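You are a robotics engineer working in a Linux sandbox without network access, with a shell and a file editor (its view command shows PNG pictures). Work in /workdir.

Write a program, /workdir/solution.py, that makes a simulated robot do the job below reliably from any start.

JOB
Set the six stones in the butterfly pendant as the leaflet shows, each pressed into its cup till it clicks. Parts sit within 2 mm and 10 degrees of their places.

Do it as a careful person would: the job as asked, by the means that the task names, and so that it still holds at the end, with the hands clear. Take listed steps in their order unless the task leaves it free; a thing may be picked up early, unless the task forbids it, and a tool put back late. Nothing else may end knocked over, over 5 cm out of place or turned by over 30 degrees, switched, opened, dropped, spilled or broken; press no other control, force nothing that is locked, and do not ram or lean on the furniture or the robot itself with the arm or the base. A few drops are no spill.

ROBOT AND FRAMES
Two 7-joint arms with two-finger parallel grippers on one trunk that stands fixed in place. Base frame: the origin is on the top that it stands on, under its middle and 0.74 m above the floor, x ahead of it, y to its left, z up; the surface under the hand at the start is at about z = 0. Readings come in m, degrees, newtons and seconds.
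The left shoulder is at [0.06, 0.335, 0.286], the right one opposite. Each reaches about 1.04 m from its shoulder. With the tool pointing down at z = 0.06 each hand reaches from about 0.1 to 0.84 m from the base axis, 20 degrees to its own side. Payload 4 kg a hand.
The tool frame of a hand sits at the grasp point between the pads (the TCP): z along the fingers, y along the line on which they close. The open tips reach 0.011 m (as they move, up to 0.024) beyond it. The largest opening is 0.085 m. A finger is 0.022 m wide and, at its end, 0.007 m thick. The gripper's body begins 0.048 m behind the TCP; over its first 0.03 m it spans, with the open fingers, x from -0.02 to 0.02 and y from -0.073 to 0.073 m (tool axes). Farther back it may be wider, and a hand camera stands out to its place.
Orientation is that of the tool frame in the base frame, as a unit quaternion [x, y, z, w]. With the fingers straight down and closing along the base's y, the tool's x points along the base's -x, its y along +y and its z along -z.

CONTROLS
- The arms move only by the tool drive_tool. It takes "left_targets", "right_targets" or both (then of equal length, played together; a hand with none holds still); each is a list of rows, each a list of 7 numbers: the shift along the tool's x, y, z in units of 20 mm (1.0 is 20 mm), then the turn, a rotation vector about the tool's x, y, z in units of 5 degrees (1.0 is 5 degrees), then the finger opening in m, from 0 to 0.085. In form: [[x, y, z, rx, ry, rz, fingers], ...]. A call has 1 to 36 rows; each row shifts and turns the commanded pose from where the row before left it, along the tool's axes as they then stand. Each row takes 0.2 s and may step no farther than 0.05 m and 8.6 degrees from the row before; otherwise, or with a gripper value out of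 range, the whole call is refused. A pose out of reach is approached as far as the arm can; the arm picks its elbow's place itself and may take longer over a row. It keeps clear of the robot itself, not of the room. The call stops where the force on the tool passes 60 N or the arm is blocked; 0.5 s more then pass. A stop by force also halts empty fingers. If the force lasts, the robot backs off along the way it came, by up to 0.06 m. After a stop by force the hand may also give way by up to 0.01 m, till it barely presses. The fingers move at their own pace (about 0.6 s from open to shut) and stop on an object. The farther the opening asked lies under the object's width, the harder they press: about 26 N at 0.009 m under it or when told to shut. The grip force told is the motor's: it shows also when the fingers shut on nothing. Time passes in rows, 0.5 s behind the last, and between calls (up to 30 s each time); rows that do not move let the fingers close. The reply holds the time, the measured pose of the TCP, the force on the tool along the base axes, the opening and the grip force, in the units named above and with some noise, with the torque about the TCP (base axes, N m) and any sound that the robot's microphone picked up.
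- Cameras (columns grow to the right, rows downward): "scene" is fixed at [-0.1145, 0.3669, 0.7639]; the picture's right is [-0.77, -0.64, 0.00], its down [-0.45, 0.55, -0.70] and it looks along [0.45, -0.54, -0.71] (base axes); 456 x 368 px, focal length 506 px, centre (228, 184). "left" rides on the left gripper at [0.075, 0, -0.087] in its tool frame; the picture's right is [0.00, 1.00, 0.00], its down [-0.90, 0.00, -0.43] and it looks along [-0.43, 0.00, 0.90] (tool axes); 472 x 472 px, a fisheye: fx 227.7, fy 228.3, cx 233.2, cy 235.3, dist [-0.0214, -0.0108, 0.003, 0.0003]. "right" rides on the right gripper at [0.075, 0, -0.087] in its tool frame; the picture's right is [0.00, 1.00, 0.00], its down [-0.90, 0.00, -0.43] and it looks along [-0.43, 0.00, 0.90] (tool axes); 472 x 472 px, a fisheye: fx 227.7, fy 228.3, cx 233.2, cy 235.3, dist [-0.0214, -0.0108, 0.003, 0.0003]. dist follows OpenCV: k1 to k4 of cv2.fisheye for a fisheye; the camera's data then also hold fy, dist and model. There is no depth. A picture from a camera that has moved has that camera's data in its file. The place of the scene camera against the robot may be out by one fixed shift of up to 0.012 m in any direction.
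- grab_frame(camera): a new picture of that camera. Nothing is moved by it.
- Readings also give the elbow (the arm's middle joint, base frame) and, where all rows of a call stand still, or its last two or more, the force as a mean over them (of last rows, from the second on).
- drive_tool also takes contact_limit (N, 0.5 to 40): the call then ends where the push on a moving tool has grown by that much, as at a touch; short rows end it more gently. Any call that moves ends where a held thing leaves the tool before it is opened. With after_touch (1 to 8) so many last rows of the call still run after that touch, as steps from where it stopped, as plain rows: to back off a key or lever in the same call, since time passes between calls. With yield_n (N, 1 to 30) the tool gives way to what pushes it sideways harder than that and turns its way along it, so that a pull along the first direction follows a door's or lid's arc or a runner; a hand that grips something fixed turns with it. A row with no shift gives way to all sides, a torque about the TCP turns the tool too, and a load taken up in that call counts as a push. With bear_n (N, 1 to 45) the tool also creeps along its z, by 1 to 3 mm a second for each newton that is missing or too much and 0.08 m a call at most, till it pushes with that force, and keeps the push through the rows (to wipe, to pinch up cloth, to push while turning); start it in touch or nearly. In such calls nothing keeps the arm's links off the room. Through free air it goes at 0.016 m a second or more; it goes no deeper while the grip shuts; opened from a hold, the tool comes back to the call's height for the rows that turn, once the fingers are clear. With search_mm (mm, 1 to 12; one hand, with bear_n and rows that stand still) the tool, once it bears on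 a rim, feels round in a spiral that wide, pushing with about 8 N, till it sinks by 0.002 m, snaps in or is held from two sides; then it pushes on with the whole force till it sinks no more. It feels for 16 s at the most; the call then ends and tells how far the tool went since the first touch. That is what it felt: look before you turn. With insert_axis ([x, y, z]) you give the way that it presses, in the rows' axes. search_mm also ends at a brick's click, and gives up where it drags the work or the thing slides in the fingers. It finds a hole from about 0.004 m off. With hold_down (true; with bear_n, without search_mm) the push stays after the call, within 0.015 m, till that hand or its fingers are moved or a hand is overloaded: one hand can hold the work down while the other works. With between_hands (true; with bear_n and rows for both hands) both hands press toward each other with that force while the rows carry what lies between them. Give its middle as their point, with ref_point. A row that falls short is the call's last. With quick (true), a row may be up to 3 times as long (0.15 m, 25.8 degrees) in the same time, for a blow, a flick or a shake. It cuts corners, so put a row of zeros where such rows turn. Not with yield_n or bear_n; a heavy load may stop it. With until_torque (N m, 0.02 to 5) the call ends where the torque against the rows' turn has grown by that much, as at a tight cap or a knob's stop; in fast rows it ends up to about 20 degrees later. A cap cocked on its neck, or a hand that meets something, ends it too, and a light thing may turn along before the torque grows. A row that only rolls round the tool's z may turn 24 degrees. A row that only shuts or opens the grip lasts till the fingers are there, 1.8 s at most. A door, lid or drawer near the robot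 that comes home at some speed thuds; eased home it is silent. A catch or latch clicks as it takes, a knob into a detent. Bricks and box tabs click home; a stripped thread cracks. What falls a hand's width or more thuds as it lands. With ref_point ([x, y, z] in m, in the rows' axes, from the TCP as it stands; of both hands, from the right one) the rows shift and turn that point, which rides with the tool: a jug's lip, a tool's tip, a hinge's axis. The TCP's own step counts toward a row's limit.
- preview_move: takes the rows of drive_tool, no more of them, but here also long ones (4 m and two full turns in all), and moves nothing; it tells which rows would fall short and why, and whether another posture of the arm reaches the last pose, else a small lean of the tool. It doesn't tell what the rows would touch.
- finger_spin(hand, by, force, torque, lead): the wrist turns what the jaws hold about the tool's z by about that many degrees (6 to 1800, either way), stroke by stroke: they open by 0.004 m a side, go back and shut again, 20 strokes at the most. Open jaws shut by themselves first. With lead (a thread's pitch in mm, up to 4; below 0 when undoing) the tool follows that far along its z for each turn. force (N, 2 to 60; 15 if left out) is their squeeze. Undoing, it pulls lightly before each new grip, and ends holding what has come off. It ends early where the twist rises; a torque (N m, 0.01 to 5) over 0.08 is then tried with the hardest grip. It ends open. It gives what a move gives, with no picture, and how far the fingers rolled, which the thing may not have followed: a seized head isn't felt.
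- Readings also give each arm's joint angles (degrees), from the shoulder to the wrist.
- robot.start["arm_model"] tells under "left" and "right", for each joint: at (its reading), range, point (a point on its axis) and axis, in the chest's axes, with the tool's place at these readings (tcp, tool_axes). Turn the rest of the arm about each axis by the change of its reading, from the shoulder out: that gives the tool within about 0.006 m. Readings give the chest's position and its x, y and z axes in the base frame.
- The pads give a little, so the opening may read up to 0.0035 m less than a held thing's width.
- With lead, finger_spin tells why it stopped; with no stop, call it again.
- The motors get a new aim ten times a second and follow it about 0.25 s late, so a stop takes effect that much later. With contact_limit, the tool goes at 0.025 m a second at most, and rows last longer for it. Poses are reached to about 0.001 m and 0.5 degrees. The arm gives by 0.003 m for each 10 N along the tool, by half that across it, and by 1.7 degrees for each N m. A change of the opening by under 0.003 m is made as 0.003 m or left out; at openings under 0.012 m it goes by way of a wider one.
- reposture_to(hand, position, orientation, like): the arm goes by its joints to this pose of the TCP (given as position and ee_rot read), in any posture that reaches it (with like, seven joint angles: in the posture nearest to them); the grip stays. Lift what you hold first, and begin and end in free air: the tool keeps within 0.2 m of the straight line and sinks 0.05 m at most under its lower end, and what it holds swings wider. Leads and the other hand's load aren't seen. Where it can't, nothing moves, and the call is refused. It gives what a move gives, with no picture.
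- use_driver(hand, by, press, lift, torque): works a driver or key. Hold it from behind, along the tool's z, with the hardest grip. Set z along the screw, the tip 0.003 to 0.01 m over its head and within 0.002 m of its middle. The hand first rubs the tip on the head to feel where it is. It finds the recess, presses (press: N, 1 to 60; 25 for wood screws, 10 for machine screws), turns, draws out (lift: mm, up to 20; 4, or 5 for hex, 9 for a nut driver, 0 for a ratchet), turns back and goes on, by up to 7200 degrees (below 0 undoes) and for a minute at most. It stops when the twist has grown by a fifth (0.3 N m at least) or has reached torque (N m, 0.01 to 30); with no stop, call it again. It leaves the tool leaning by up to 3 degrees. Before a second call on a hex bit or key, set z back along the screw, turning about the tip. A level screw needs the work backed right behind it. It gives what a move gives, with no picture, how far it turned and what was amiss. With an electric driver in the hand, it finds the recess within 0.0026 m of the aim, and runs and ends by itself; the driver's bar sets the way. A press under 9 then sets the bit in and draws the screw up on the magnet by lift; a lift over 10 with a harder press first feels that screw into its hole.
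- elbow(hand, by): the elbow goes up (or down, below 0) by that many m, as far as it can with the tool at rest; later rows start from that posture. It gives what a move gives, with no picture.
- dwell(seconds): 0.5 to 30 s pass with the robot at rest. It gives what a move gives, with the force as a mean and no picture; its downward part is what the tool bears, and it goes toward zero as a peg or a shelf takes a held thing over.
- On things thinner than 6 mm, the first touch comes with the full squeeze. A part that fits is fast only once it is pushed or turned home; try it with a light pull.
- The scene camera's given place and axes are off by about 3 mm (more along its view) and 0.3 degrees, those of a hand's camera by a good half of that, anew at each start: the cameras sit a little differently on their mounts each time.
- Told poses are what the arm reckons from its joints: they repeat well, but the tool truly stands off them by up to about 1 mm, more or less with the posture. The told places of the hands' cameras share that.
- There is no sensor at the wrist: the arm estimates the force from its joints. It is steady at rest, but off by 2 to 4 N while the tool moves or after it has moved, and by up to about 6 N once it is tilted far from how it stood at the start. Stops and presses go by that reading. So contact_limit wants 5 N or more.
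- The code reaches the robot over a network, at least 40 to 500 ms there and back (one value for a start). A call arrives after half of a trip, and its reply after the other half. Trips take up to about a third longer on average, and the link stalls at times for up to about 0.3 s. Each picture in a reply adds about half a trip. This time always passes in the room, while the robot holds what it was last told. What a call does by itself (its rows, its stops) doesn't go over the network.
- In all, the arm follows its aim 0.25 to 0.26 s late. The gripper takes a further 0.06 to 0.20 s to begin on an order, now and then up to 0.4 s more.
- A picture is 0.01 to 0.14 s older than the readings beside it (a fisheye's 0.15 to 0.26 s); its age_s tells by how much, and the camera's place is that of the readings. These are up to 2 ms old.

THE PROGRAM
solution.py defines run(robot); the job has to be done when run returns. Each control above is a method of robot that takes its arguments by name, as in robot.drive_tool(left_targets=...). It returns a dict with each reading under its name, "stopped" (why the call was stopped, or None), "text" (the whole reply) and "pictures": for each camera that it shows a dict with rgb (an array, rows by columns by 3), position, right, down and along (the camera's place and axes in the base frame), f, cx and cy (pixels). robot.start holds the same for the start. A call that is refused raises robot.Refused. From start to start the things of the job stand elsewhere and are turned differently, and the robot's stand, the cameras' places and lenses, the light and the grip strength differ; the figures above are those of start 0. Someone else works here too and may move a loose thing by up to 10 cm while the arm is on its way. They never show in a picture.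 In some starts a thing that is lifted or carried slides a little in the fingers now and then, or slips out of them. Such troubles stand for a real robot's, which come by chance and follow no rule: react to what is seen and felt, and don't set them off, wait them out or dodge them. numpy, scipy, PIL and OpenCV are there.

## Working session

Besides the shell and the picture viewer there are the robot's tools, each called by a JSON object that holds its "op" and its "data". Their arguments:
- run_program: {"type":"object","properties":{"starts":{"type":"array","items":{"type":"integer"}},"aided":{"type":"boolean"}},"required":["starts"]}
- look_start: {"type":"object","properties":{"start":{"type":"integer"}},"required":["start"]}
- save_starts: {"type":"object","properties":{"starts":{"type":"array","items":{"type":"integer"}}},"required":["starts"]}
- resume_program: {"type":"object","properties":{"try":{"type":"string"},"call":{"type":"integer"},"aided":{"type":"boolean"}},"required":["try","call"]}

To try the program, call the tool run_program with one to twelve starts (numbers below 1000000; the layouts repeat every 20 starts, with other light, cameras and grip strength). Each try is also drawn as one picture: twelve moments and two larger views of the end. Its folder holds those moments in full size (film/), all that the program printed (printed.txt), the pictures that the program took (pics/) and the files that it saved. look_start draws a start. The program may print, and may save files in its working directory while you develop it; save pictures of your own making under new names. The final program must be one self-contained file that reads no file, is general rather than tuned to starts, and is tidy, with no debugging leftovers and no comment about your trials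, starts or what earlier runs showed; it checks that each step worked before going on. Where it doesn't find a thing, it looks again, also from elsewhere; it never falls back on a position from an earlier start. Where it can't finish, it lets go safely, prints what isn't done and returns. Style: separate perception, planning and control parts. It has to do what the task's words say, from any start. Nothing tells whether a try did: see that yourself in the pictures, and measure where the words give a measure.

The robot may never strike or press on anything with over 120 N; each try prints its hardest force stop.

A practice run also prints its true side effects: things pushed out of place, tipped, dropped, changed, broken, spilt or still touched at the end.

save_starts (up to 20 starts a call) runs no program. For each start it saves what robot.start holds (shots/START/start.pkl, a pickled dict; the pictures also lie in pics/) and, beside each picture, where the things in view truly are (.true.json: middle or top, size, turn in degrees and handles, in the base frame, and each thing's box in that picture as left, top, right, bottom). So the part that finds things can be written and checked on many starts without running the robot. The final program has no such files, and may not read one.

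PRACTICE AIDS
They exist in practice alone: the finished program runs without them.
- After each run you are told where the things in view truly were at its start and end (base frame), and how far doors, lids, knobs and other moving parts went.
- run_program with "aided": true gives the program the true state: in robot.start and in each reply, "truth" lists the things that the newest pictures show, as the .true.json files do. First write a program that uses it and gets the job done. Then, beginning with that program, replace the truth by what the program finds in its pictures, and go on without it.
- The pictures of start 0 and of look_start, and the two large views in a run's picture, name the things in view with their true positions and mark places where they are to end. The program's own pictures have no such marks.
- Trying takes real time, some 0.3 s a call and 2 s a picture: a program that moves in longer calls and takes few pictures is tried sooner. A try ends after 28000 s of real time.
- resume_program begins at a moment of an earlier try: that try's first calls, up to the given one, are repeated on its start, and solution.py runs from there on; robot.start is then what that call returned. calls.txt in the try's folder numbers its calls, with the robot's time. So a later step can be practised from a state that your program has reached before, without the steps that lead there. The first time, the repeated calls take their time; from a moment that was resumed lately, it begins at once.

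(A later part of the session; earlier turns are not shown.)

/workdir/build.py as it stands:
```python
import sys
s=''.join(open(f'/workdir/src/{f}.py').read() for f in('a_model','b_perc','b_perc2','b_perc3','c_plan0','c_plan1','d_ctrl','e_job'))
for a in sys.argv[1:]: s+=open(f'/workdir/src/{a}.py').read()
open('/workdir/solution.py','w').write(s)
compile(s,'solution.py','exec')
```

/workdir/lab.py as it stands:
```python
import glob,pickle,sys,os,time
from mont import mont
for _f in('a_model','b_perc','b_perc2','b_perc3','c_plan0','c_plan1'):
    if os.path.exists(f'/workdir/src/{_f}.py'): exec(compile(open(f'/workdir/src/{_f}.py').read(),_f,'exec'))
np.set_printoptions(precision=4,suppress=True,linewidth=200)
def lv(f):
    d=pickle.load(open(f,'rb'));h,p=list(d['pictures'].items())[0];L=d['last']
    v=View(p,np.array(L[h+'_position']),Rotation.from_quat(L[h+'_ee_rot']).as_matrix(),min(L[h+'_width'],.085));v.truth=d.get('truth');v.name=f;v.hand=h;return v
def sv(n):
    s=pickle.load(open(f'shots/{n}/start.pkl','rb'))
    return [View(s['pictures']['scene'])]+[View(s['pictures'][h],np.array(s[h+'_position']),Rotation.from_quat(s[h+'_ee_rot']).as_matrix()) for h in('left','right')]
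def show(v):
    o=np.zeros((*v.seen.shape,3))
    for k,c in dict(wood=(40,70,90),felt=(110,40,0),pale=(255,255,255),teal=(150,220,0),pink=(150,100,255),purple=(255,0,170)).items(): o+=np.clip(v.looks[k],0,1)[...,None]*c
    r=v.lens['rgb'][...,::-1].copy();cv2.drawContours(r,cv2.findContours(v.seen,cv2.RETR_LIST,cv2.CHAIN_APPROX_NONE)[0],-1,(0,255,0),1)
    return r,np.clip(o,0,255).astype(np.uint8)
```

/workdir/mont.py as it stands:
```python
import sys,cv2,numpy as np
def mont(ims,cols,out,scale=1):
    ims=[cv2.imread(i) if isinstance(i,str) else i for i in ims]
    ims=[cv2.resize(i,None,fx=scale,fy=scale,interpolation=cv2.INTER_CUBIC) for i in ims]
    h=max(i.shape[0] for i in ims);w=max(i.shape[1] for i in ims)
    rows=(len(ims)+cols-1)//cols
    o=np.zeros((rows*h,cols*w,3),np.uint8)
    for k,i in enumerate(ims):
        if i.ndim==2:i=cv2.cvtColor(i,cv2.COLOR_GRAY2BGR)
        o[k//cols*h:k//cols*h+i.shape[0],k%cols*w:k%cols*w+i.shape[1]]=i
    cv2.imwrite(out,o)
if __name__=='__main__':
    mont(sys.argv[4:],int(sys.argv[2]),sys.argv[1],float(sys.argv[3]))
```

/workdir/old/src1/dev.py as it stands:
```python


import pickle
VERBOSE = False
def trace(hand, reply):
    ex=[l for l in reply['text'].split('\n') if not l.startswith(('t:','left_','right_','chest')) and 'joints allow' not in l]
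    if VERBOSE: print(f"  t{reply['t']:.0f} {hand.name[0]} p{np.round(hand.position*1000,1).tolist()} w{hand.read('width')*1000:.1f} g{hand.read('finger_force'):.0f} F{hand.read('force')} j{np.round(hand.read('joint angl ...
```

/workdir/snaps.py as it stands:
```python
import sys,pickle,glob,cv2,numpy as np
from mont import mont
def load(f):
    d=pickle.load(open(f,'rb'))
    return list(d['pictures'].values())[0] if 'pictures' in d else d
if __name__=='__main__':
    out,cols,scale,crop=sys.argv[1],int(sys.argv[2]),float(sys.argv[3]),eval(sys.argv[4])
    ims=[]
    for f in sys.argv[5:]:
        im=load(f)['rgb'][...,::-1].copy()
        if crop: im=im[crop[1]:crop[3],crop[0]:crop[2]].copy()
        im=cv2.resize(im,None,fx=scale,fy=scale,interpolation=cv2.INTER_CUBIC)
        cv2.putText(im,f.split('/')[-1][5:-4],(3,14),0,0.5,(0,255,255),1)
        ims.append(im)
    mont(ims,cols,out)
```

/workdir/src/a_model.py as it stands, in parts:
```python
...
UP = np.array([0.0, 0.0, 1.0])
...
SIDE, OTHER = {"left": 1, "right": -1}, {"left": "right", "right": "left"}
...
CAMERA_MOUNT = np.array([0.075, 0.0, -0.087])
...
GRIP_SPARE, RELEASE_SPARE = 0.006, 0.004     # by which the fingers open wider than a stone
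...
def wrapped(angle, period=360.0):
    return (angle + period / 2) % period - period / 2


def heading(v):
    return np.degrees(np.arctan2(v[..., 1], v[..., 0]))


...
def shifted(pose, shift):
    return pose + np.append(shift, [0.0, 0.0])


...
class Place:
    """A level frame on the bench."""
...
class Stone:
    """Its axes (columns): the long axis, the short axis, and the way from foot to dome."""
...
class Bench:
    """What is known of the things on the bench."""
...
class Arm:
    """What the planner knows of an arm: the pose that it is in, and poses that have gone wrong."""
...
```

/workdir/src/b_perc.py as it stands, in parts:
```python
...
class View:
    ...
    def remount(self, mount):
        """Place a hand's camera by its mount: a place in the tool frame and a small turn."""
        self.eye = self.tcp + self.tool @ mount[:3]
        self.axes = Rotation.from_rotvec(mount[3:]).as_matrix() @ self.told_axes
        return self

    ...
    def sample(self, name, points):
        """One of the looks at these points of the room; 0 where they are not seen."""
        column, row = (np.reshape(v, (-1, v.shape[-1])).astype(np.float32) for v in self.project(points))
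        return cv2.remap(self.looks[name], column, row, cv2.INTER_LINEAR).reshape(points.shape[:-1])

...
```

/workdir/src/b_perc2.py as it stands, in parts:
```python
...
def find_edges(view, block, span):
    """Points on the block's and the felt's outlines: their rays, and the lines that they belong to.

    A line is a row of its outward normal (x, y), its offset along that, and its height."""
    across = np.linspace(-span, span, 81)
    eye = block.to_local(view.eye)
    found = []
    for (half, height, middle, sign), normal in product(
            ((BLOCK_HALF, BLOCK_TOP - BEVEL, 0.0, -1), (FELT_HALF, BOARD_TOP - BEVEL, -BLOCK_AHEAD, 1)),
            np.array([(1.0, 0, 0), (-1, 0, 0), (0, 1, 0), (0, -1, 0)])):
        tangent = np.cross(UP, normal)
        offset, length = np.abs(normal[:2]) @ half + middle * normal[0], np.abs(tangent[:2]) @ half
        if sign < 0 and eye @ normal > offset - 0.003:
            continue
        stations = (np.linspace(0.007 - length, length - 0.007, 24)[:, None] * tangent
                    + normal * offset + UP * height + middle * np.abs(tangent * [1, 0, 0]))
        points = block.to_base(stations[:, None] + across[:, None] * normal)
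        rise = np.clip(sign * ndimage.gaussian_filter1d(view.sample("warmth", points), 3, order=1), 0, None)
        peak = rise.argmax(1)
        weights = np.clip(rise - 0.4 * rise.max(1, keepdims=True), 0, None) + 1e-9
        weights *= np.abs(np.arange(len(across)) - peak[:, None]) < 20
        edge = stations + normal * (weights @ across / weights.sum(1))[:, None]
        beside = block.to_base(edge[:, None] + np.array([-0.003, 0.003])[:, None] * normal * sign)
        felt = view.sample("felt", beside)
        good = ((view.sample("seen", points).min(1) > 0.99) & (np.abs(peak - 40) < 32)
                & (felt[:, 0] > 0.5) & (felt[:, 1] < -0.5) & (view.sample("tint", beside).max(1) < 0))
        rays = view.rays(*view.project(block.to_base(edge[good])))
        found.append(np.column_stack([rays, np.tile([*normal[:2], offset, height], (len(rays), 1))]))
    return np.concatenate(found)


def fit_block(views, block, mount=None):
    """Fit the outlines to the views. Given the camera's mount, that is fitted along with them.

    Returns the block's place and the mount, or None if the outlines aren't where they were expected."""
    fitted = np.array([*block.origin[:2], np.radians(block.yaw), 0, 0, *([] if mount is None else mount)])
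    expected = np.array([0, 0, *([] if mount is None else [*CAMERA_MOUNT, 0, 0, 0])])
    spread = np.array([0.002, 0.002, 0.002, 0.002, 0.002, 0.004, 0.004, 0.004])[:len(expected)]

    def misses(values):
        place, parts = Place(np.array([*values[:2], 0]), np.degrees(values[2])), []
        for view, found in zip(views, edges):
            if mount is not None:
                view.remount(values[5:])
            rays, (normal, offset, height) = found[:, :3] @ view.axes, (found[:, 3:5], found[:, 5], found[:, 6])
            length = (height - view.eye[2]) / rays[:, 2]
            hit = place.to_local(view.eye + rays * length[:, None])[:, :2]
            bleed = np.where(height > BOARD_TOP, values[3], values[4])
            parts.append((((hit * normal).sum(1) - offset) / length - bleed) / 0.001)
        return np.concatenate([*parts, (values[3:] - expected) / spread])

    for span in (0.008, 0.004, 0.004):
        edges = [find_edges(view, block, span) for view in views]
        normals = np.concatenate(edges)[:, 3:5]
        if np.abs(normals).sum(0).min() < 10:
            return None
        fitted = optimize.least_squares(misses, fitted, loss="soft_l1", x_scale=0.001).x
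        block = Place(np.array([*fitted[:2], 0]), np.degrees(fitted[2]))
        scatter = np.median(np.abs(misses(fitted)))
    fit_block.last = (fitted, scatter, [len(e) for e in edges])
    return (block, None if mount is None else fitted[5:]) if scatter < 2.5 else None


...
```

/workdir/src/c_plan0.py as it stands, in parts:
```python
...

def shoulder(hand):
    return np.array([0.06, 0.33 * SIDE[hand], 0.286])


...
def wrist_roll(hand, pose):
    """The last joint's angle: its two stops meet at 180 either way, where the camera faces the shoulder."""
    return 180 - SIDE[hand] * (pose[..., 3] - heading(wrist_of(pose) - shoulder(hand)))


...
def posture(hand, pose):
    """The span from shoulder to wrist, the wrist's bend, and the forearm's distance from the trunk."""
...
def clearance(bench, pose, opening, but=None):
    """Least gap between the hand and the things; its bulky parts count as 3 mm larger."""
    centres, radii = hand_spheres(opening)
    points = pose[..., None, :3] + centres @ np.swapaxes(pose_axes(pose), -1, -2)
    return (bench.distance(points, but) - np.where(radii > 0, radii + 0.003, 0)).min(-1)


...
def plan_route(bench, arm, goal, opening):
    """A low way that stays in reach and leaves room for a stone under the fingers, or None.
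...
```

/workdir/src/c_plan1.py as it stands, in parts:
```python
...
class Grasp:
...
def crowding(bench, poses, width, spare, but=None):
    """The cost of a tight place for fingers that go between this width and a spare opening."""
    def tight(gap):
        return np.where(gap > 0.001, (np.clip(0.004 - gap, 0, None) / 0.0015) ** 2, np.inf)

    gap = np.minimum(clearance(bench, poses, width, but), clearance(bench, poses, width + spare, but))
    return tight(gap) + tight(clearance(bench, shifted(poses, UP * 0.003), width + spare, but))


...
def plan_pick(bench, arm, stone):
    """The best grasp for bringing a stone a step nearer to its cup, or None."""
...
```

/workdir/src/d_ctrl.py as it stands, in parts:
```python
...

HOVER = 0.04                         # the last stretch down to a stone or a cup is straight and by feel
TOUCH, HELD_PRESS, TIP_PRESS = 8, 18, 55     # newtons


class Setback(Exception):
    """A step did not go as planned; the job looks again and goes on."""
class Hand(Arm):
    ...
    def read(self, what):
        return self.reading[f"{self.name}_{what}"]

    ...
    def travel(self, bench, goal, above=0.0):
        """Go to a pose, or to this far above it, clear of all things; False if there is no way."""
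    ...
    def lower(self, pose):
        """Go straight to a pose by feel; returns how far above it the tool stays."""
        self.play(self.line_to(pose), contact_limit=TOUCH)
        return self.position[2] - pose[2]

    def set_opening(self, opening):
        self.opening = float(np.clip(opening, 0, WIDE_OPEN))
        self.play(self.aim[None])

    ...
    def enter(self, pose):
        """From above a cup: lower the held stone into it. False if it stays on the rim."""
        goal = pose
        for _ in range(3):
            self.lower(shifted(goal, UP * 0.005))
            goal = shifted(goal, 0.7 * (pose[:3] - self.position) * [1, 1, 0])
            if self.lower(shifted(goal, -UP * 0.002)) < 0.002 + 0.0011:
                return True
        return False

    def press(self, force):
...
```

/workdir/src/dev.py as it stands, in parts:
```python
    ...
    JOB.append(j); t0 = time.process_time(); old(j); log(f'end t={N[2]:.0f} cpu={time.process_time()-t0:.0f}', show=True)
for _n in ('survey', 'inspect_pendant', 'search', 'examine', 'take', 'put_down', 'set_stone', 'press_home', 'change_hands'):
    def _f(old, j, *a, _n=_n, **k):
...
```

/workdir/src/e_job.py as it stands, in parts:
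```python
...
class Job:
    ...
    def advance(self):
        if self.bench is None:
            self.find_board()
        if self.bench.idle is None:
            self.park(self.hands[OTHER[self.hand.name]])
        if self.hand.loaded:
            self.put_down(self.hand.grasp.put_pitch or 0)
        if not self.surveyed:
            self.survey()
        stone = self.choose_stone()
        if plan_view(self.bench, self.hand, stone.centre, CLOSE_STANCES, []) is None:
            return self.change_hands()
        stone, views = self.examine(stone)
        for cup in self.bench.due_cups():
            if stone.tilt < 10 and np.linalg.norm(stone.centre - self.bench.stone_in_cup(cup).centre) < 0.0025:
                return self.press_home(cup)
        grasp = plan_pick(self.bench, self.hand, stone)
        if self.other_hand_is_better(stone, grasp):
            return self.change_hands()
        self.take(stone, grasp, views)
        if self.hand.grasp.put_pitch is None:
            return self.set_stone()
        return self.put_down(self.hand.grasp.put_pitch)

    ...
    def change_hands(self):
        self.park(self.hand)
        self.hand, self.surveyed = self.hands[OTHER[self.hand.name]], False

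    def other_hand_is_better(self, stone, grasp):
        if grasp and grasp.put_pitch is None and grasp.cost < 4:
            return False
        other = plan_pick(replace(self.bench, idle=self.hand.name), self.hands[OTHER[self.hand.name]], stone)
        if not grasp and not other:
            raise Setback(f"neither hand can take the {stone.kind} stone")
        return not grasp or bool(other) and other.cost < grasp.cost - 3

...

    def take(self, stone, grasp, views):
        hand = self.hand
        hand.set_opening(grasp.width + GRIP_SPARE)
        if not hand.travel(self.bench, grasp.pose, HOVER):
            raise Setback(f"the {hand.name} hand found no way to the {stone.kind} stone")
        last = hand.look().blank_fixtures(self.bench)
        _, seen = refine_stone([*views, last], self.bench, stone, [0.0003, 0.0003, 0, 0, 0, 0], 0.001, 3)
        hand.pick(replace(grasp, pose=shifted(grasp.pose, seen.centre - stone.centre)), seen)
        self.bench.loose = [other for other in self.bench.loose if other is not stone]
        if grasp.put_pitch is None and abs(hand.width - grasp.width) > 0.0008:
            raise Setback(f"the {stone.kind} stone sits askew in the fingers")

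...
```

View /workdir/runs/011_start3/film.png

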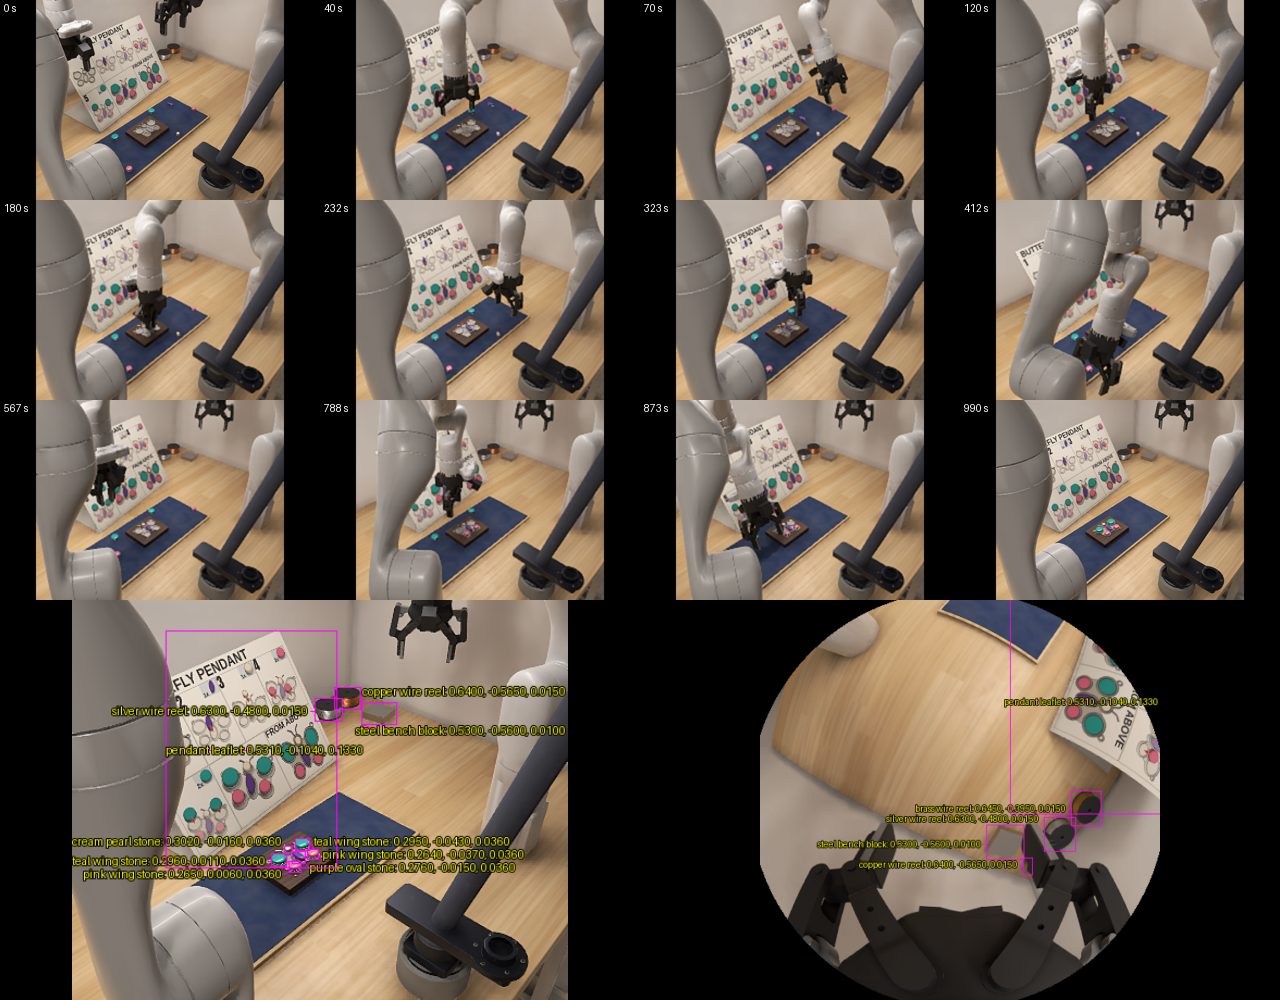

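```bash
cd /workdir && grep -v '^  ' runs/011_start3/log.txt | grep -v '^truth' | cut -c1-220 | head -150; cat runs/011_start3/printed.txt
```

```text
== survey t=14
== inspect_pendant t=23
block 5 ([1.4, -0.6, 0.0], np.float64(0.67)) (np.float64(0.6496142666975774), [144, 135, 122, 105, 105])
pendant [-0.1, -0.1, 0.0] -0.0 match 0.2 block [284.6, -15.2, 0.0] -0.02
spotted [('teal', [344.7, 77.2, 16.5], 0), ('teal', [353.6, -104.9, 16.5], 0), ('purple', [329.3, -183.0, 16.5], 0), ('pink', [211.4, 133.5, 16.5], 0), ('pink', [246.8, -221.7, 16.5], 0), ('pearl', [203.0, -76.2, 17.0], 
== examine t=53
spotted [] []
SETBACK examine the purple stone isn't where it was
== survey t=82
== inspect_pendant t=104
block 4 ([-1.6, -1.6, 0.0], np.float64(0.22)) (np.float64(0.660543283775715), [148, 140, 128, 128])
pendant [-0.0, -0.0, 0.0] -0.0 match 0.16 block [284.7, -15.4, 0.0] 0.01
spotted [('teal', [345.1, 77.2, 16.5], 0), ('teal', [354.1, -105.2, 16.5], 0), ('purple', [293.4, -100.3, 16.5], 0), ('pink', [211.5, 133.3, 16.5], 0), ('pink', [247.1, -221.7, 16.5], 0), ('pearl', [203.3, -76.5, 17.0], 
== examine t=124
spotted [('purple', [292.5, -99.8, 16.5], 0)] [('purple', [0.293, -0.1, 0.019], 0.86, 'purple', 0.71)]
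== take t=155
take purple r at [292.5, -99.8, 16.5] tilt 0 yaw/pitch [191.8, 0.0] put None along 7.5 skew 0 cost 2.8
hover refit purple all 197 [-0.4, -0.2, -0.0] single 239 [-1.2, -0.6, -0.0]
== set_stone t=172
block 1 ([0.1, 0.2, 0.0], np.float64(-0.0)) (np.float64(0.3736512445731681), [106])
enter purple w12.1 [[0.4, -0.3, 0.1]] True
press [3.3, 5.9, 8.4, 12.7, 15.2, 18.4, -0.4] 1
== inspect_pendant t=192
block 2 ([-0.1, -0.0, 0.0], np.float64(-0.05)) (np.float64(0.44288142171715456), [148, 139])
pendant [0.9, 0.3, 0.0] -0.1 match 0.2 block [284.8, -15.2, 0.0] -0.05
== examine t=212
spotted [('pearl', [201.9, -76.5, 16.5], 0)] [('pale', [0.202, -0.076, 0.019], 0.82, 'pearl', 1.21)]
== take t=235
take pearl r at [201.9, -76.5, 16.5] tilt 0 yaw/pitch [250.0, 0.0] put None along 0.0 skew 0 cost 1.5
hover refit pearl all 137 [0.1, -0.0, -0.0] single 140 [0.2, 0.0, -0.0]
== set_stone t=251
block 1 ([0.0, 0.2, 0.0], np.float64(0.03)) (np.float64(0.448471228583498), [92])
enter pearl w12.1 [[0.2, -0.5, 0.1]] True
press [3.4, 5.0, 7.9, 12.5, 12.8, -1.2] 1
== inspect_pendant t=273
block 2 ([0.5, 0.0, 0.0], np.float64(-0.01)) (np.float64(0.9901863722073749), [149, 141])
pendant [0.9, 0.9, 0.0] -0.4 match 0.17 block [285.2, -15.0, 0.0] -0.03
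== examine t=294
spotted [('pink', [247.0, -222.0, 16.5], 0)] [('pink', [0.25, -0.225, 0.019], 0.73, 'pink', 0.67)]
== change_hands t=327
== survey t=338
== inspect_pendant t=351
block 5 ([-0.3, 2.4, 0.0], np.float64(0.11)) (np.float64(0.5879390735957948), [151, 139, 129, 139, 134])
pendant [0.9, 0.8, 0.0] -0.4 match 0.43 block [285.4, -14.8, 0.0] -0.02
spotted [('teal', [354.0, -104.2, 16.5], 0), ('teal', [345.2, 77.3, 16.5], 0), ('pink', [211.5, 134.1, 16.5], 0), ('pink', [247.2, -221.0, 16.5], 0)] [('teal', [0.354, -0.106, 0.019], 0.98, 'teal', 0.92), ('teal', [0.345
== examine t=384
spotted [('pink', [210.7, 134.2, 16.5], 0)] [('pink', [0.215, 0.136, 0.019], 0.8, 'pink', 0.73)]
== take t=413
take pink l at [210.7, 134.2, 16.5] tilt 0 yaw/pitch [90.0, 0.0] put None along -2.5 skew 0 cost 2.5
hover refit pink all 199 [-0.1, -0.1, 0.0] single 243 [-0.3, -0.7, 0.0]
== set_stone t=425
block 1 None (np.float64(0.5879390735957948), [151, 139, 129, 139, 134])
SETBACK set_stone the block isn't where it was
== put_down t=429
== survey t=437
== inspect_pendant t=453
block 4 ([-0.6, -1.5, 0.0], np.float64(0.41)) (np.float64(0.9024099137662012), [153, 155, 139, 132])
pendant [1.0, 0.7, 0.0] -0.4 match 0.37 block [285.5, -14.8, 0.0] 0.01
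spotted [('teal', [345.2, 77.3, 16.5], 0), ('teal', [354.5, -104.3, 16.5], 0), ('pink', [279.8, -115.4, 16.5], 0), ('pink', [247.2, -221.6, 16.5], 0)] [('teal', [0.346, 0.08, 0.019], 0.98, 'teal', 0.89), ('teal', [0.356,
== examine t=472
spotted [('pink', [279.6, -115.1, 16.5], 0)] [('pink', [0.281, -0.118, 0.019], 0.76, 'pink', 0.65)]
== take t=508
take pink l at [279.6, -115.1, 16.5] tilt 0 yaw/pitch [330.0, 0.0] put None along 0.0 skew 0 cost 1.3
hover refit pink all 178 [-0.2, 0.0, -0.0] single 224 [-0.7, 0.1, -0.0]
== set_stone t=523
block 1 None (np.float64(0.9024099137662012), [153, 155, 139, 132])
SETBACK set_stone the block isn't where it was
== put_down t=542
== survey t=550
== inspect_pendant t=576
block 4 ([-0.3, -0.9, 0.0], np.float64(0.74)) (np.float64(0.6373547883186685), [149, 136, 117, 114])
pendant [0.9, 0.9, 0.0] -0.2 match 0.43 block [285.3, -14.9, 0.0] -0.02
spotted [('teal', [354.0, -104.6, 16.5], 0), ('teal', [344.9, 77.1, 16.5], 0), ('pink', [246.9, -221.5, 16.5], 0), ('pink', [279.7, 120.7, 16.5], 0)] [('teal', [0.354, -0.106, 0.019], 0.98, 'teal', 0.9), ('teal', [0.347,
== examine t=595
spotted [('pink', [279.5, 120.9, 16.5], 0)] [('pink', [0.28, 0.119, 0.019], 0.69, 'pink', 0.68)]
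== take t=627
take pink l at [279.5, 120.9, 16.5] tilt 0 yaw/pitch [70.0, 0.0] put None along 0.0 skew 0 cost 1.0
hover refit pink all 187 [-0.2, -0.2, -0.0] single 232 [-0.4, -0.7, -0.0]
== set_stone t=640
block 1 ([0.2, 0.3, 0.0], np.float64(-0.01)) (np.float64(0.19814977851180612), [59])
enter pink w17.5 [[0.5, 0.0, 0.1]] True
press [8.8, 13.1, 15.4, 17.3, 1.3] 1
== inspect_pendant t=656
block 2 ([-0.2, -0.4, 0.0], np.float64(-0.02)) (np.float64(0.5083528007248613), [123, 136])
pendant [0.3, 0.9, 0.0] -0.6 match 0.44 block [285.4, -15.0, 0.0] -0.04
== examine t=675
spotted [('pink', [247.4, -221.7, 16.5], 0)] [('pink', [0.247, -0.223, 0.019], 0.75, 'pink', 0.76)]
== take t=705
take pink l at [247.4, -221.7, 16.5] tilt 0 yaw/pitch [30.0, 0.0] put None along 0.0 skew 0 cost 1.3
hover refit pink all 208 [-0.0, -0.1, 0.0] single 250 [-0.4, -0.4, 0.0]
== set_stone t=719
block 1 ([0.2, -0.1, 0.0], np.float64(-0.02)) (np.float64(0.379566351666227), [102])
enter pink w17.5 [[-0.1, -0.0, -0.2]] True
press [6.9, 9.3, 11.5, 16.2, 18.2, 2.2] 1
== inspect_pendant t=741
block 2 ([-0.0, 0.2, 0.0], np.float64(0.04)) (np.float64(0.5957304425289304), [118, 129])
pendant [0.4, 0.7, 0.0] -0.5 match 0.46 block [285.6, -14.9, 0.0] -0.02
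== examine t=760
spotted [('teal', [353.6, -104.2, 16.5], 0)] [('teal', [0.354, -0.103, 0.019], 0.98, 'teal', 0.86)]
== take t=791
take teal l at [353.6, -104.2, 16.5] tilt 0 yaw/pitch [30.0, 0.0] put None along 2.5 skew 0 cost 1.6
hover refit teal all 398 [-0.1, 0.0, 0.0] single 432 [-0.7, 0.1, 0.0]
== set_stone t=805
block 1 ([-0.0, -0.3, 0.0], np.float64(0.02)) (np.float64(0.361064965247073), [110])
enter teal w24.2 [[-0.3, 0.3, 0.7]] True
press [7.1, 9.6, 11.9, 16.6, 18.7, 3.8] 0
== press_home t=825
press [6.7, 9.1, 13.6, 15.9, 18.4, 22.8, 23.2, 2.7] 1
== inspect_pendant t=843
block 2 ([0.0, 0.1, 0.0], np.float64(-0.04)) (np.float64(0.6015384410556085), [129, 152])
pendant [0.4, 0.2, 0.0] -0.5 match 0.46 block [285.6, -15.2, 0.0] -0.05
== examine t=863
spotted [('teal', [344.0, 77.3, 16.5], 0)] [('teal', [0.346, 0.079, 0.019], 0.96, 'teal', 0.82)]
== take t=898
take teal l at [344.0, 77.3, 16.5] tilt 0 yaw/pitch [240.0, 0.0] put None along -2.5 skew 0 cost 2.2
hover refit teal all 386 [-0.1, 0.0, -0.0] single 431 [-0.6, 0.1, -0.0]
== set_stone t=912
block 1 ([0.1, 0.1, 0.0], np.float64(-0.03)) (np.float64(0.41192142622971384), [65])
enter teal w24.2 [[0.3, 0.0, 0.1]] True
press [9.9, 12.1, 16.1, 18.3, 2.3] 0
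== press_home t=934
press [5.3, 7.5, 11.5, 13.8, 15.8, 20.1, 22.4, 23.8, 0.6] 1
== inspect_pendant t=952
block 2 ([0.1, -0.3, 0.0], np.float64(0.0)) (np.float64(0.3821408149298798), [130, 118])
pendant [0.6, -0.2, 0.0] -0.4 match 0.5 block [285.8, -15.3, 0.0] -0.07
pur0.1 18N pea0.1 13N pin0.1 17N pin-0.2 18N tea0.7 19N! 23N tea0.1 18N! 24N
end t=989 cpu=37
Looking again: the purple stone isn't where it was.
== change_hands t=327
Looking again: the block isn't where it was.
Looking again: the block isn't where it was.
== press_home t=825
== press_home t=934
All six stones are set.
pur0.1 18N pea0.1 13N pin0.1 17N pin-0.2 18N tea0.7 19N! 23N tea0.1 18N! 24N
end t=989 cpu=37
```

```bash
cd /workdir && ls runs/011_start3/*_set_* && python3 snaps.py v/a.png 4 0.8 None runs/011_start3/*_set_*
```

```text
runs/011_start3/snap_020_set_right.pkl
runs/011_start3/snap_027_set_right.pkl
runs/011_start3/snap_042_set_left.pkl
runs/011_start3/snap_051_set_left.pkl
runs/011_start3/snap_060_set_left.pkl
runs/011_start3/snap_067_set_left.pkl
runs/011_start3/snap_074_set_left.pkl
runs/011_start3/snap_081_set_left.pkl
```

View /workdir/v/a.png

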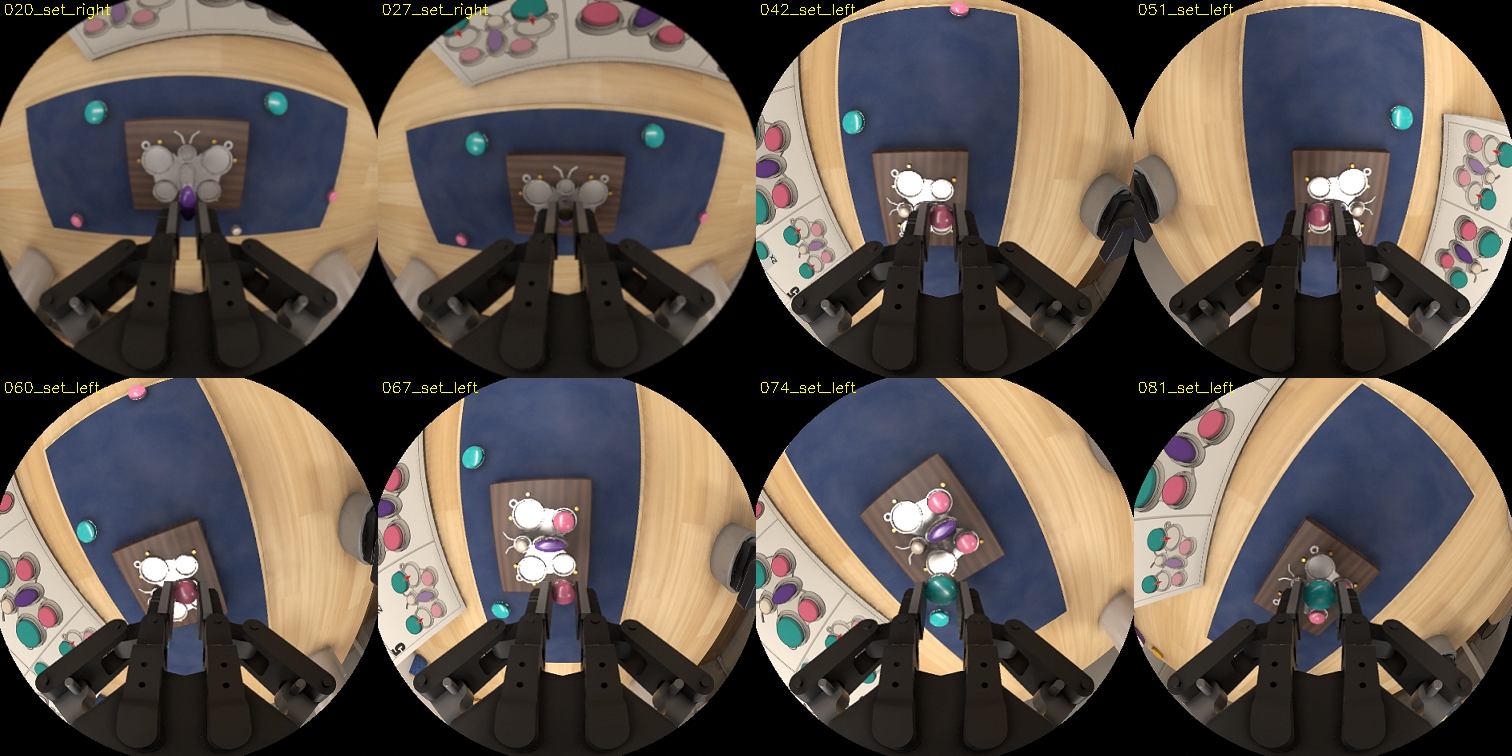

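```bash
cd /workdir && grep -n -B14 -A6 'no way to' runs/011_start4/log.txt | cut -c1-260; tail -3 runs/011_start4/log.txt | cut -c1-300; grep -h '^enter' runs/0{09,10,11}*/log.txt; python3 -c "
import pickle
d=pickle.load(open('runs/011_start3/snap_004_survey_right.pkl','rb'))
for t in d['truth']: print(t)
"
```

```text
134-  snap 23 examinepink
135-  t235 drive r p[240.5, 344.6, 52.3] w85.3 g0 F[-0.6, -0.6, -0.3] j[76, 69, 4, 34, -4, 77, -104] ez0.43
136-  t249 repos r p[240.7, 344.1, 52.1] w85.3 g0 F[-0.6, 0.4, 1.6] j[74, 69, -2, 35, 2, 76, 149] ez0.44
137-  t251 drive r p[315.3, 402.9, 52.0] w85.3 g0 F[-1.8, -1.2, -1.2] j[78, 64, 6, 52, 11, 43, 142] ez0.47
138-  snap 24 examinepink
139-  t254 drive r p[363.5, 260.9, 52.4] w85.3 g0 F[-0.8, 0.4, -0.3] j[61, 62, -4, 50, 4, 68, 160] ez0.48
140-  t257 repos r p[364.4, 260.8, 52.0] w85.3 g0 F[-1.2, 1.0, 0.5] j[63, 62, 1, 50, -1, 68, 133] ez0.48
141-  t258 drive r p[364.4, 260.5, 52.3] w85.3 g0 F[-0.6, 0.8, -0.2] j[80, 55, 16, 76, 12, 38, 114] ez0.53
142-  snap 25 examinepink
143-spotted [('pink', [305.1, 312.4, 9.7], 53)] [('pink', [0.307, 0.313, 0.008], 0.88, 'pink', 0.6)]
144-truth [('purp', [0.325, 0.086, 0.036], 0), ('crea', [0.351, 0.086, 0.036], 0), ('teal', [0.438, 0.19, 0.012], 39), ('teal', [0.44, 0.236, 0.011], 35), ('pink', [0.305, 0.313, 0.01], 54), ('pink', [0.195, -0.121, 0.006], 0)]
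145-== take t=260
146-take pink r at [305.1, 312.4, 9.7] tilt 53 yaw/pitch [269.0, 0.0] put 44 along -7.5 skew 0 cost 10.7
147-  t263 drive r p[364.0, 260.8, 51.8] w23.5 g0 F[-2.3, -0.1, -0.2] j[81, 55, 16, 75, 12, 38, 113] ez0.53
148:SETBACK take the right hand found no way to the pink stone
149-== survey t=263
150-  t265 drive r p[363.5, 260.5, 66.7] w23.5 g0 F[-1.2, 1.5, 1.0] j[62, 61, -1, 49, 1, 69, 132] ez0.49
151-  t266 repos r p[363.6, 260.5, 66.4] w23.5 g0 F[-1.3, 0.4, 0.2] j[63, 61, 0, 50, 0, 69, 127] ez0.49
152-  t270 drive r p[364.5, -40.8, 213.4] w23.5 g0 F[-0.3, 2.0, -0.2] j[41, 20, -3, 100, 1, 60, 146] ez0.68
153-  t272 drive r p[364.5, -40.5, 213.1] w85.3 g0 F[-0.1, 1.9, 0.0] j[41, 21, -3, 100, 1, 60, 145] ez0.68
154-  snap 26 survey
  t899 drive r p[349.9, -355.1, 240.9] w84.8 g0 F[-1.8, 1.7, -1.1] j[6, 2, 12, 118, -1, 60, 126] ez0.71
pur0.4 17N pea0.2 16N pin0.4 18N pin1.0 17N tea0.4 20N! 20N tea-0.1 18N! 20N
end t=899 cpu=40
enter purple w12.1 [[0.1, -0.1, -0.2]] True
enter pearl w12.1 [[-0.8, 0.1, 0.2]] True
enter purple w12.1 [[0.4, -0.3, 0.1]] True
enter pearl w12.1 [[0.2, -0.5, 0.1]] True
enter pink w17.5 [[0.5, 0.0, 0.1]] True
enter pink w17.5 [[-0.1, -0.0, -0.2]] True
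enter teal w24.2 [[-0.3, 0.3, 0.7]] True
enter teal w24.2 [[0.3, 0.0, 0.1]] True
enter purple w12.0 [[0.1, -0.3, 0.4]] True
enter pearl w12.0 [[0.2, -0.2, 0.2]] True
enter pink w18.1 [[0.5, 0.2, 0.4]] True
enter pink w17.6 [[0.7, 0.3, 1.0]] True
enter teal w23.9 [[0.4, -0.2, 0.4]] True
enter teal w23.5 [[-0.4, 0.1, -0.1]] True
{'name': 'purple oval stone', 'centre': [0.329, -0.182, 0.017], 'size': [0.012, 0.028, 0.011], 'yaw': -75.0, 'tilt': 0, 'foot_top_z': [0.011, 0.022]}
{'name': 'cream pearl stone', 'centre': [0.202, -0.076, 0.017], 'size': [0.012, 0.012, 0.011], 'yaw': -104.0, 'tilt': 0, 'foot_top_z': [0.011, 0.022]}
{'name': 'teal wing stone', 'centre': [0.353, -0.104, 0.017], 'size': [0.024, 0.024, 0.011], 'yaw': 137.0, 'tilt': 0, 'foot_top_z': [0.011, 0.022]}
{'name': 'teal wing stone', 'centre': [0.344, 0.077, 0.017], 'size': [0.024, 0.024, 0.011], 'yaw': 58.0, 'tilt': 0, 'foot_top_z': [0.011, 0.022]}
{'name': 'pink wing stone', 'centre': [0.211, 0.134, 0.017], 'size': [0.018, 0.018, 0.011], 'yaw': 139.0, 'tilt': 0, 'foot_top_z': [0.011, 0.022]}
{'name': 'pink wing stone', 'centre': [0.247, -0.222, 0.017], 'size': [0.018, 0.018, 0.011], 'yaw': -135.0, 'tilt': 0, 'foot_top_z': [0.011, 0.022]}
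{'name': 'butterfly pendant', 'centre': [0.286, -0.015, 0.03], 'size': [0.084, 0.07, 0.006], 'yaw': -90.0, 'tilt': 0, 'foot_top_z': [0.027, 0.033]}
{'name': 'blue project board', 'centre': [0.28, -0.015, 0.016], 'size': [0.44, 0.2, 0.031], 'yaw': -90.0, 'tilt': 0, 'foot_top_z': [0.0, 0.031]}
{'name': 'pendant leaflet', 'centre': [0.531, -0.104, 0.133], 'size': [0.42, 0.193, 0.265], 'yaw': -82.0, 'tilt': 0, 'foot_top_z': [0.0, 0.265]}
{'name': 'beeswax cake', 'centre': [0.535, 0.51, 0.007], 'size': [0.048, 0.048, 0.014], 'yaw': 90.0, 'tilt': 0, 'foot_top_z': [0.0, 0.014]}
{'name': 'orange thread cone', 'centre': [0.64, 0.363, 0.038], 'size': [0.044, 0.044, 0.076], 'yaw': 90.0, 'tilt': 0, 'foot_top_z': [0.0, 0.076]}
{'name': 'green thread cone', 'centre': [0.655, 0.42, 0.038], 'size': [0.044, 0.044, 0.076], 'yaw': 90.0, 'tilt': 0, 'foot_top_z': [0.0, 0.076]}
{'name': 'ribbon reel', 'centre': [0.63, 0.505, 0.011], 'size': [0.08, 0.08, 0.022], 'yaw': 90.0, 'tilt': 0, 'foot_top_z': [0.0, 0.022]}
```

```bash
cd /workdir && cat >> lab.py <<'EOF'
def lb(f):
    d=pickle.load(open(f,'rb'));b=d['bench']
    return Bench(Place(*b['block']),Place(*b['leaflet']),Place(*b['play']),[Stone(*s) for s in b['loose']],b['filled'],b['idle'])
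def lvm(f):
    v=lv(f);m=pickle.load(open(f,'rb'))['mount']
    return v if m is None else v.remount(m)
def aim_of(v,j7=None):
    d=pickle.load(open(v.name,'rb'))['last'];a=v.tool
    y=heading(v.tcp-shoulder(v.hand))+SIDE[v.hand]*(180-d[v.hand+'_joint angles'][6])
    return np.array([*v.tcp,y+wrapped(heading(a[:,1])-90-y),np.degrees(np.arctan2(a[2,0],-a[2,2]))])
EOF
cat > t14.py <<'EOF'
from lab import *
f=glob.glob('runs/011_start4/snap_025*')[0]
b=lb(glob.glob('runs/011_start4/snap_026*')[0]);v=lv(f);arm=Arm('right',aim_of(v));print(arm.aim)
s=min(b.loose,key=lambda s:np.linalg.norm(s.centre-[.305,.312,.01]))
g=plan_pick(b,arm,s);print(g.pose,g.put_pitch)
goal=shifted(g.pose,UP*.04)
print(plan_route(b,arm,goal,.0235))
print('roll',wrist_roll('right',arm.aim),wrist_roll('right',goal),posture('right',goal),posture('right',arm.aim))
for p in(arm.aim,goal): print(clearance(b,shifted(p,-UP*.018),.0235),clearance(b,p,.0235))
EOF
python3 t14.py
```

```text
[  0.3645   0.2603   0.0517  14.8491 -24.8134]
[  0.3052   0.3199   0.0296 269.       0.    ] 44
None
roll 122.65976616556489 379.6729033758533 (np.float64(0.7007856127439436), np.float64(77.17745265703698), np.float64(0.19973509721657953)) (np.float64(0.5869087132738551), np.float64(41.41947643876451), np.float64(0.16457214189354427))
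-0.0033375208835630943 0.014662479116436901
-0.0001864052762035051 -0.0027310917842787823
```

```bash
cd /workdir && cp -r src old/src2 && python3 - <<'EOF'
import re
def sub(f,a,b,n=1):
    s=open('src/'+f).read(); assert s.count(a)>=1,(f,a); assert n==0 or s.count(a)==n,(f,a,s.count(a)); open('src/'+f,'w').write(s.replace(a,b))
sub('d_ctrl.py','''HOVER = 0.04                         # the last stretch down to a stone or a cup is straight and by feel
''','')
sub('c_plan0.py','''def shoulder(hand):''','''HOVER = 0.04                         # the last stretch down to a stone or a cup is straight and by feel


def shoulder(hand):''')
sub('c_plan1.py','''    return tight(gap) + tight(clearance(bench, shifted(poses, UP * 0.003), width + spare, but))
''','''    on_way = [clearance(bench, shifted(poses, UP * lift), width + spare, but) for lift in (0.003, HOVER)]
    return tight(gap) + tight(np.minimum(*on_way))
''')
# fit_block with a prior
sub('b_perc2.py','''    fitted = np.array([*block.origin[:2], np.radians(block.yaw), 0, 0, *([] if mount is None else mount)])
    expected = np.array([0, 0, *([] if mount is None else [*CAMERA_MOUNT, 0, 0, 0])])
    spread = np.array([0.002, 0.002, 0.002, 0.002, 0.002, 0.004, 0.004, 0.004])[:len(expected)]
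''','''    fitted = expected = np.array([*block.origin[:2], np.radians(block.yaw), 0, 0, *([] if mount is None else mount)])
    spread = np.array([0.001, 0.001, 0.02] + [0.002] * 5 + [0.004] * 3)[:len(expected)]
''')
sub('b_perc2.py','(values[3:] - expected) / spread','(values - expected) / spread')
sub('b_perc2.py','''        normals = np.concatenate(edges)[:, 3:5]
        if np.abs(normals).sum(0).min() < 10:
            return None
''','''        if sum(map(len, edges)) < 60 * len(views) - 35:
            return None
''')
sub('d_ctrl.py','''            if self.lower(shifted(goal, -UP * 0.002)) < 0.002 + 0.0011:
                return True
        return False
''','''            height = self.lower(shifted(goal, -UP * 0.002)) - 0.002
            if height < 0.0014:
                return height > -0.0016
        return False
''')
sub('d_ctrl.py','False if it stays on the rim.','False if it meets the rim, or nothing.')
sub('e_job.py','''        grasp = plan_pick(self.bench, self.hand, stone)
        if self.other_hand_is_better(stone, grasp):
            return self.change_hands()
        self.take(stone, grasp, views)
''','''        grasp = self.approach(stone)
        if grasp is None:
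            return self.change_hands()
        self.take(stone, grasp, views)
''')
sub('e_job.py','''    def take(self, stone, grasp, views):
        hand = self.hand
        hand.set_opening(grasp.width + GRIP_SPARE)
        if not hand.travel(self.bench, grasp.pose, HOVER):
            raise Setback(f"the {hand.name} hand found no way to the {stone.kind} stone")
''','''    def approach(self, stone):
        """Go above a stone, ready for the best grasp; None if the other hand has a better one."""
        hand = self.hand
        for _ in range(5):
            grasp = plan_pick(self.bench, hand, stone)
            if self.other_hand_is_better(stone, grasp):
                return None
            hand.set_opening(grasp.width + GRIP_SPARE)
            if hand.travel(self.bench, grasp.pose, HOVER):
                return grasp
        raise Setback(f"the {hand.name} hand found no way to the {stone.kind} stone")

    def take(self, stone, grasp, views):
        hand = self.hand
''')
sub('e_job.py','abs(hand.width - grasp.width) > 0.0008','not -0.0015 < hand.width - grasp.width < 0.001')
EOF
cat > t15.py <<'EOF'
from lab import *
for f in sorted(glob.glob('runs/011*/snap_*_set_*')):
    v=lvm(f);b=lb(f);out=[]
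    for sh in([0,0,0],[0,.003,0],[.003,0,0],[0,.02,0],[0,.08,0],[.03,0,0]):
        B=Place(b.block.origin+sh,b.block.yaw);r=fit_block([v],B)
        out.append(r and (np.round((r[0].origin-b.block.origin)[:2]*1e3,1).tolist(),fit_block.last[2][0]))
    print(f[-20:],out)
EOF
python3 t15.py
```

```text
ap_020_set_right.pkl [([0.1, 0.2], 106), ([0.1, 0.2], 106), ([0.2, 0.2], 101), ([0.0, 20.0], 35), ([0.1, 80.0], 28), ([30.0, 0.1], 51)]
ap_027_set_right.pkl [([0.1, 0.2], 91), ([0.1, 0.2], 90), ([0.1, 0.2], 90), None, None, ([30.0, 0.2], 49)]
nap_042_set_left.pkl [([-0.0, -0.1], 71), ([-0.0, -0.1], 71), ([0.0, -0.1], 72), ([-0.0, 20.0], 48), None, None]
nap_051_set_left.pkl [([-0.1, -0.1], 73), ([-0.1, -0.1], 73), ([-0.1, -0.1], 73), ([-0.1, 20.0], 62), ([0.0, 80.0], 43), None]
nap_060_set_left.pkl [([0.2, 0.3], 59), ([0.2, 0.3], 59), ([0.2, 0.3], 59), ([0.2, 20.0], 36), None, None]
nap_067_set_left.pkl [([0.2, -0.1], 102), ([0.2, -0.1], 102), ([0.2, -0.1], 102), ([0.3, 20.0], 65), ([0.4, 80.0], 35), None]
nap_074_set_left.pkl [([-0.0, -0.3], 110), ([-0.0, -0.4], 109), ([-0.0, -0.4], 110), ([-0.0, 20.0], 66), ([0.1, 80.0], 36), None]
nap_081_set_left.pkl [([0.1, 0.1], 65), ([0.1, 0.1], 65), ([0.1, 0.1], 65), ([0.2, 20.0], 33), None, None]
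ap_013_set_right.pkl [([-0.1, 0.2], 117), ([-0.1, 0.2], 114), ([-0.1, 0.2], 113), ([0.0, 20.0], 28), None, ([31.8, 0.2], 53)]
ap_020_set_right.pkl [([0.1, -0.0], 118), ([0.1, -0.0], 121), ([0.1, -0.0], 121), ([0.1, 20.0], 37), ([0.1, 80.0], 29), ([30.0, -0.1], 58)]
ap_038_set_right.pkl [([0.2, 0.3], 62), ([0.2, 0.3], 62), ([0.3, 0.2], 62), ([0.2, 20.0], 42), ([0.3, 80.0], 37), None]
ap_045_set_right.pkl [([0.0, 0.1], 100), ([0.0, 0.1], 100), ([0.0, 0.1], 100), ([0.1, 20.0], 71), ([0.2, 80.0], 43), None]
ap_056_set_right.pkl [([0.3, -0.4], 61), ([0.3, -0.3], 61), ([0.3, -0.4], 61), ([0.4, 20.0], 39), ([0.4, 80.0], 34), None]
ap_067_set_right.pkl [([0.0, 0.1], 60), ([0.1, 0.1], 60), ([0.0, 0.1], 60), ([0.1, 20.0], 30), None, None]
```

```bash
cd /workdir && cat > ed.py <<'EOF'
def sub(f,a,b,n=1):
    s=open('/workdir/src/'+f).read(); assert s.count(a)>=1,(f,a); assert n==0 or s.count(a)==n,(f,a,s.count(a)); open('/workdir/src/'+f,'w').write(s.replace(a,b))
EOF
python3 - <<'EOF'
from ed import sub
sub('b_perc2.py','''    """Points on the block's and the felt's outlines: their rays, and the lines that they belong to.

    A line is a row of its outward normal (x, y), its offset along that, and its height."""''','''    """Points on the block's and the felt's outlines, and how many were looked for.

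    Each is a row of its ray and of its line's outward normal (x, y), offset along that, and height."""''')
sub('b_perc2.py','''    found = []
    for (half''','''    found, sought = [], 0
    for (half''')
sub('b_perc2.py','''        good = ((view.sample("seen", points).min(1) > 0.99) & (np.abs(peak - 40) < 32)
                & (felt[:, 0] > 0.5) & (felt[:, 1] < -0.5) & (view.sample("tint", beside).max(1) < 0))
''','''        seen = view.sample("seen", points).min(1) > 0.99
        good = (seen & (np.abs(peak - 40) < 32) & (felt[:, 0] > 0.5) & (felt[:, 1] < -0.5)
                & (view.sample("tint", beside).max(1) < 0))
        sought += seen.sum()
''')
sub('b_perc2.py','    return np.concatenate(found)\n','    return np.concatenate(found), sought\n')
sub('b_perc2.py','''        edges = [find_edges(view, block, span) for view in views]
        if sum(map(len, edges)) < 60 * len(views) - 35:
            return None
''','''        edges, sought = zip(*(find_edges(view, block, span) for view in views))
        share = sum(map(len, edges)) / max(sum(sought), 30)
        if share < 0.3:
            return None
''')
sub('b_perc2.py','fit_block.last = (fitted, scatter, [len(e) for e in edges])','fit_block.last = (fitted, round(float(scatter),2), [len(e) for e in edges], round(float(share),2))')
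EOF
sed -i 's/fit_block.last\[2\]\[0\]/fit_block.last[3]/' t15.py; python3 t15.py
```

```text
ap_020_set_right.pkl [([0.1, 0.2], 0.76), ([0.1, 0.2], 0.76), ([0.2, 0.2], 0.72), None, None, None]
ap_027_set_right.pkl [([0.1, 0.2], 0.71), ([0.1, 0.2], 0.7), ([0.1, 0.2], 0.7), None, None, None]
nap_042_set_left.pkl [([-0.0, -0.1], 0.96), ([-0.0, -0.1], 0.96), ([0.0, -0.1], 0.96), ([-0.0, 20.0], 0.67), ([0.2, 80.0], 0.44), None]
nap_051_set_left.pkl [([-0.1, -0.1], 1.0), ([-0.1, -0.1], 1.0), ([-0.1, -0.1], 1.0), ([-0.1, 20.0], 0.91), ([0.0, 80.0], 0.35), None]
nap_060_set_left.pkl [([0.2, 0.3], 0.95), ([0.2, 0.3], 0.95), ([0.2, 0.3], 0.95), ([0.2, 20.0], 0.6), ([0.3, 80.0], 0.43), None]
nap_067_set_left.pkl [([0.2, -0.1], 0.95), ([0.2, -0.1], 0.95), ([0.2, -0.1], 0.95), ([0.3, 20.0], 0.9), ([0.4, 80.0], 0.54), None]
nap_074_set_left.pkl [([-0.0, -0.3], 0.91), ([-0.0, -0.4], 0.9), ([-0.0, -0.4], 0.91), ([-0.0, 20.0], 0.59), ([0.1, 80.0], 0.43), None]
nap_081_set_left.pkl [([0.1, 0.1], 1.0), ([0.1, 0.1], 1.0), ([0.1, 0.1], 1.0), ([0.2, 20.0], 0.58), ([0.3, 80.0], 0.5), None]
ap_013_set_right.pkl [([-0.1, 0.2], 0.91), ([-0.1, 0.2], 0.88), ([-0.1, 0.2], 0.88), None, None, ([31.8, 0.2], 0.49)]
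ap_020_set_right.pkl [([0.1, -0.0], 0.84), ([0.1, -0.0], 0.86), ([0.1, -0.0], 0.86), None, None, ([30.0, -0.1], 0.46)]
ap_038_set_right.pkl [([0.2, 0.3], 1.0), ([0.2, 0.3], 1.0), ([0.3, 0.2], 1.0), ([0.2, 20.0], 0.72), ([0.3, 80.0], 0.39), ([30.0, -0.1], 0.34)]
ap_045_set_right.pkl [([0.0, 0.1], 0.95), ([0.0, 0.1], 0.95), ([0.0, 0.1], 0.95), ([0.1, 20.0], 0.62), ([0.2, 80.0], 0.34), None]
ap_056_set_right.pkl [([0.3, -0.4], 1.0), ([0.3, -0.3], 1.0), ([0.3, -0.4], 1.0), ([0.4, 20.0], 0.62), ([0.4, 80.0], 0.35), None]
ap_067_set_right.pkl [([0.0, 0.1], 1.0), ([0.1, 0.1], 1.0), ([0.0, 0.1], 1.0), ([0.1, 20.0], 0.56), ([0.2, 80.0], 0.48), None]
```

```bash
cd /workdir && python3 - <<'EOF'
from ed import sub
sub('b_perc2.py','share < 0.3:','share < 0.45:')
sub('dev.py',"'survey', 'inspect_pendant', 'search', 'examine', 'take'","'survey', 'inspect_pendant', 'search', 'examine', 'approach', 'take'")
EOF
python3 build.py dev
```

```text
(no output)
```

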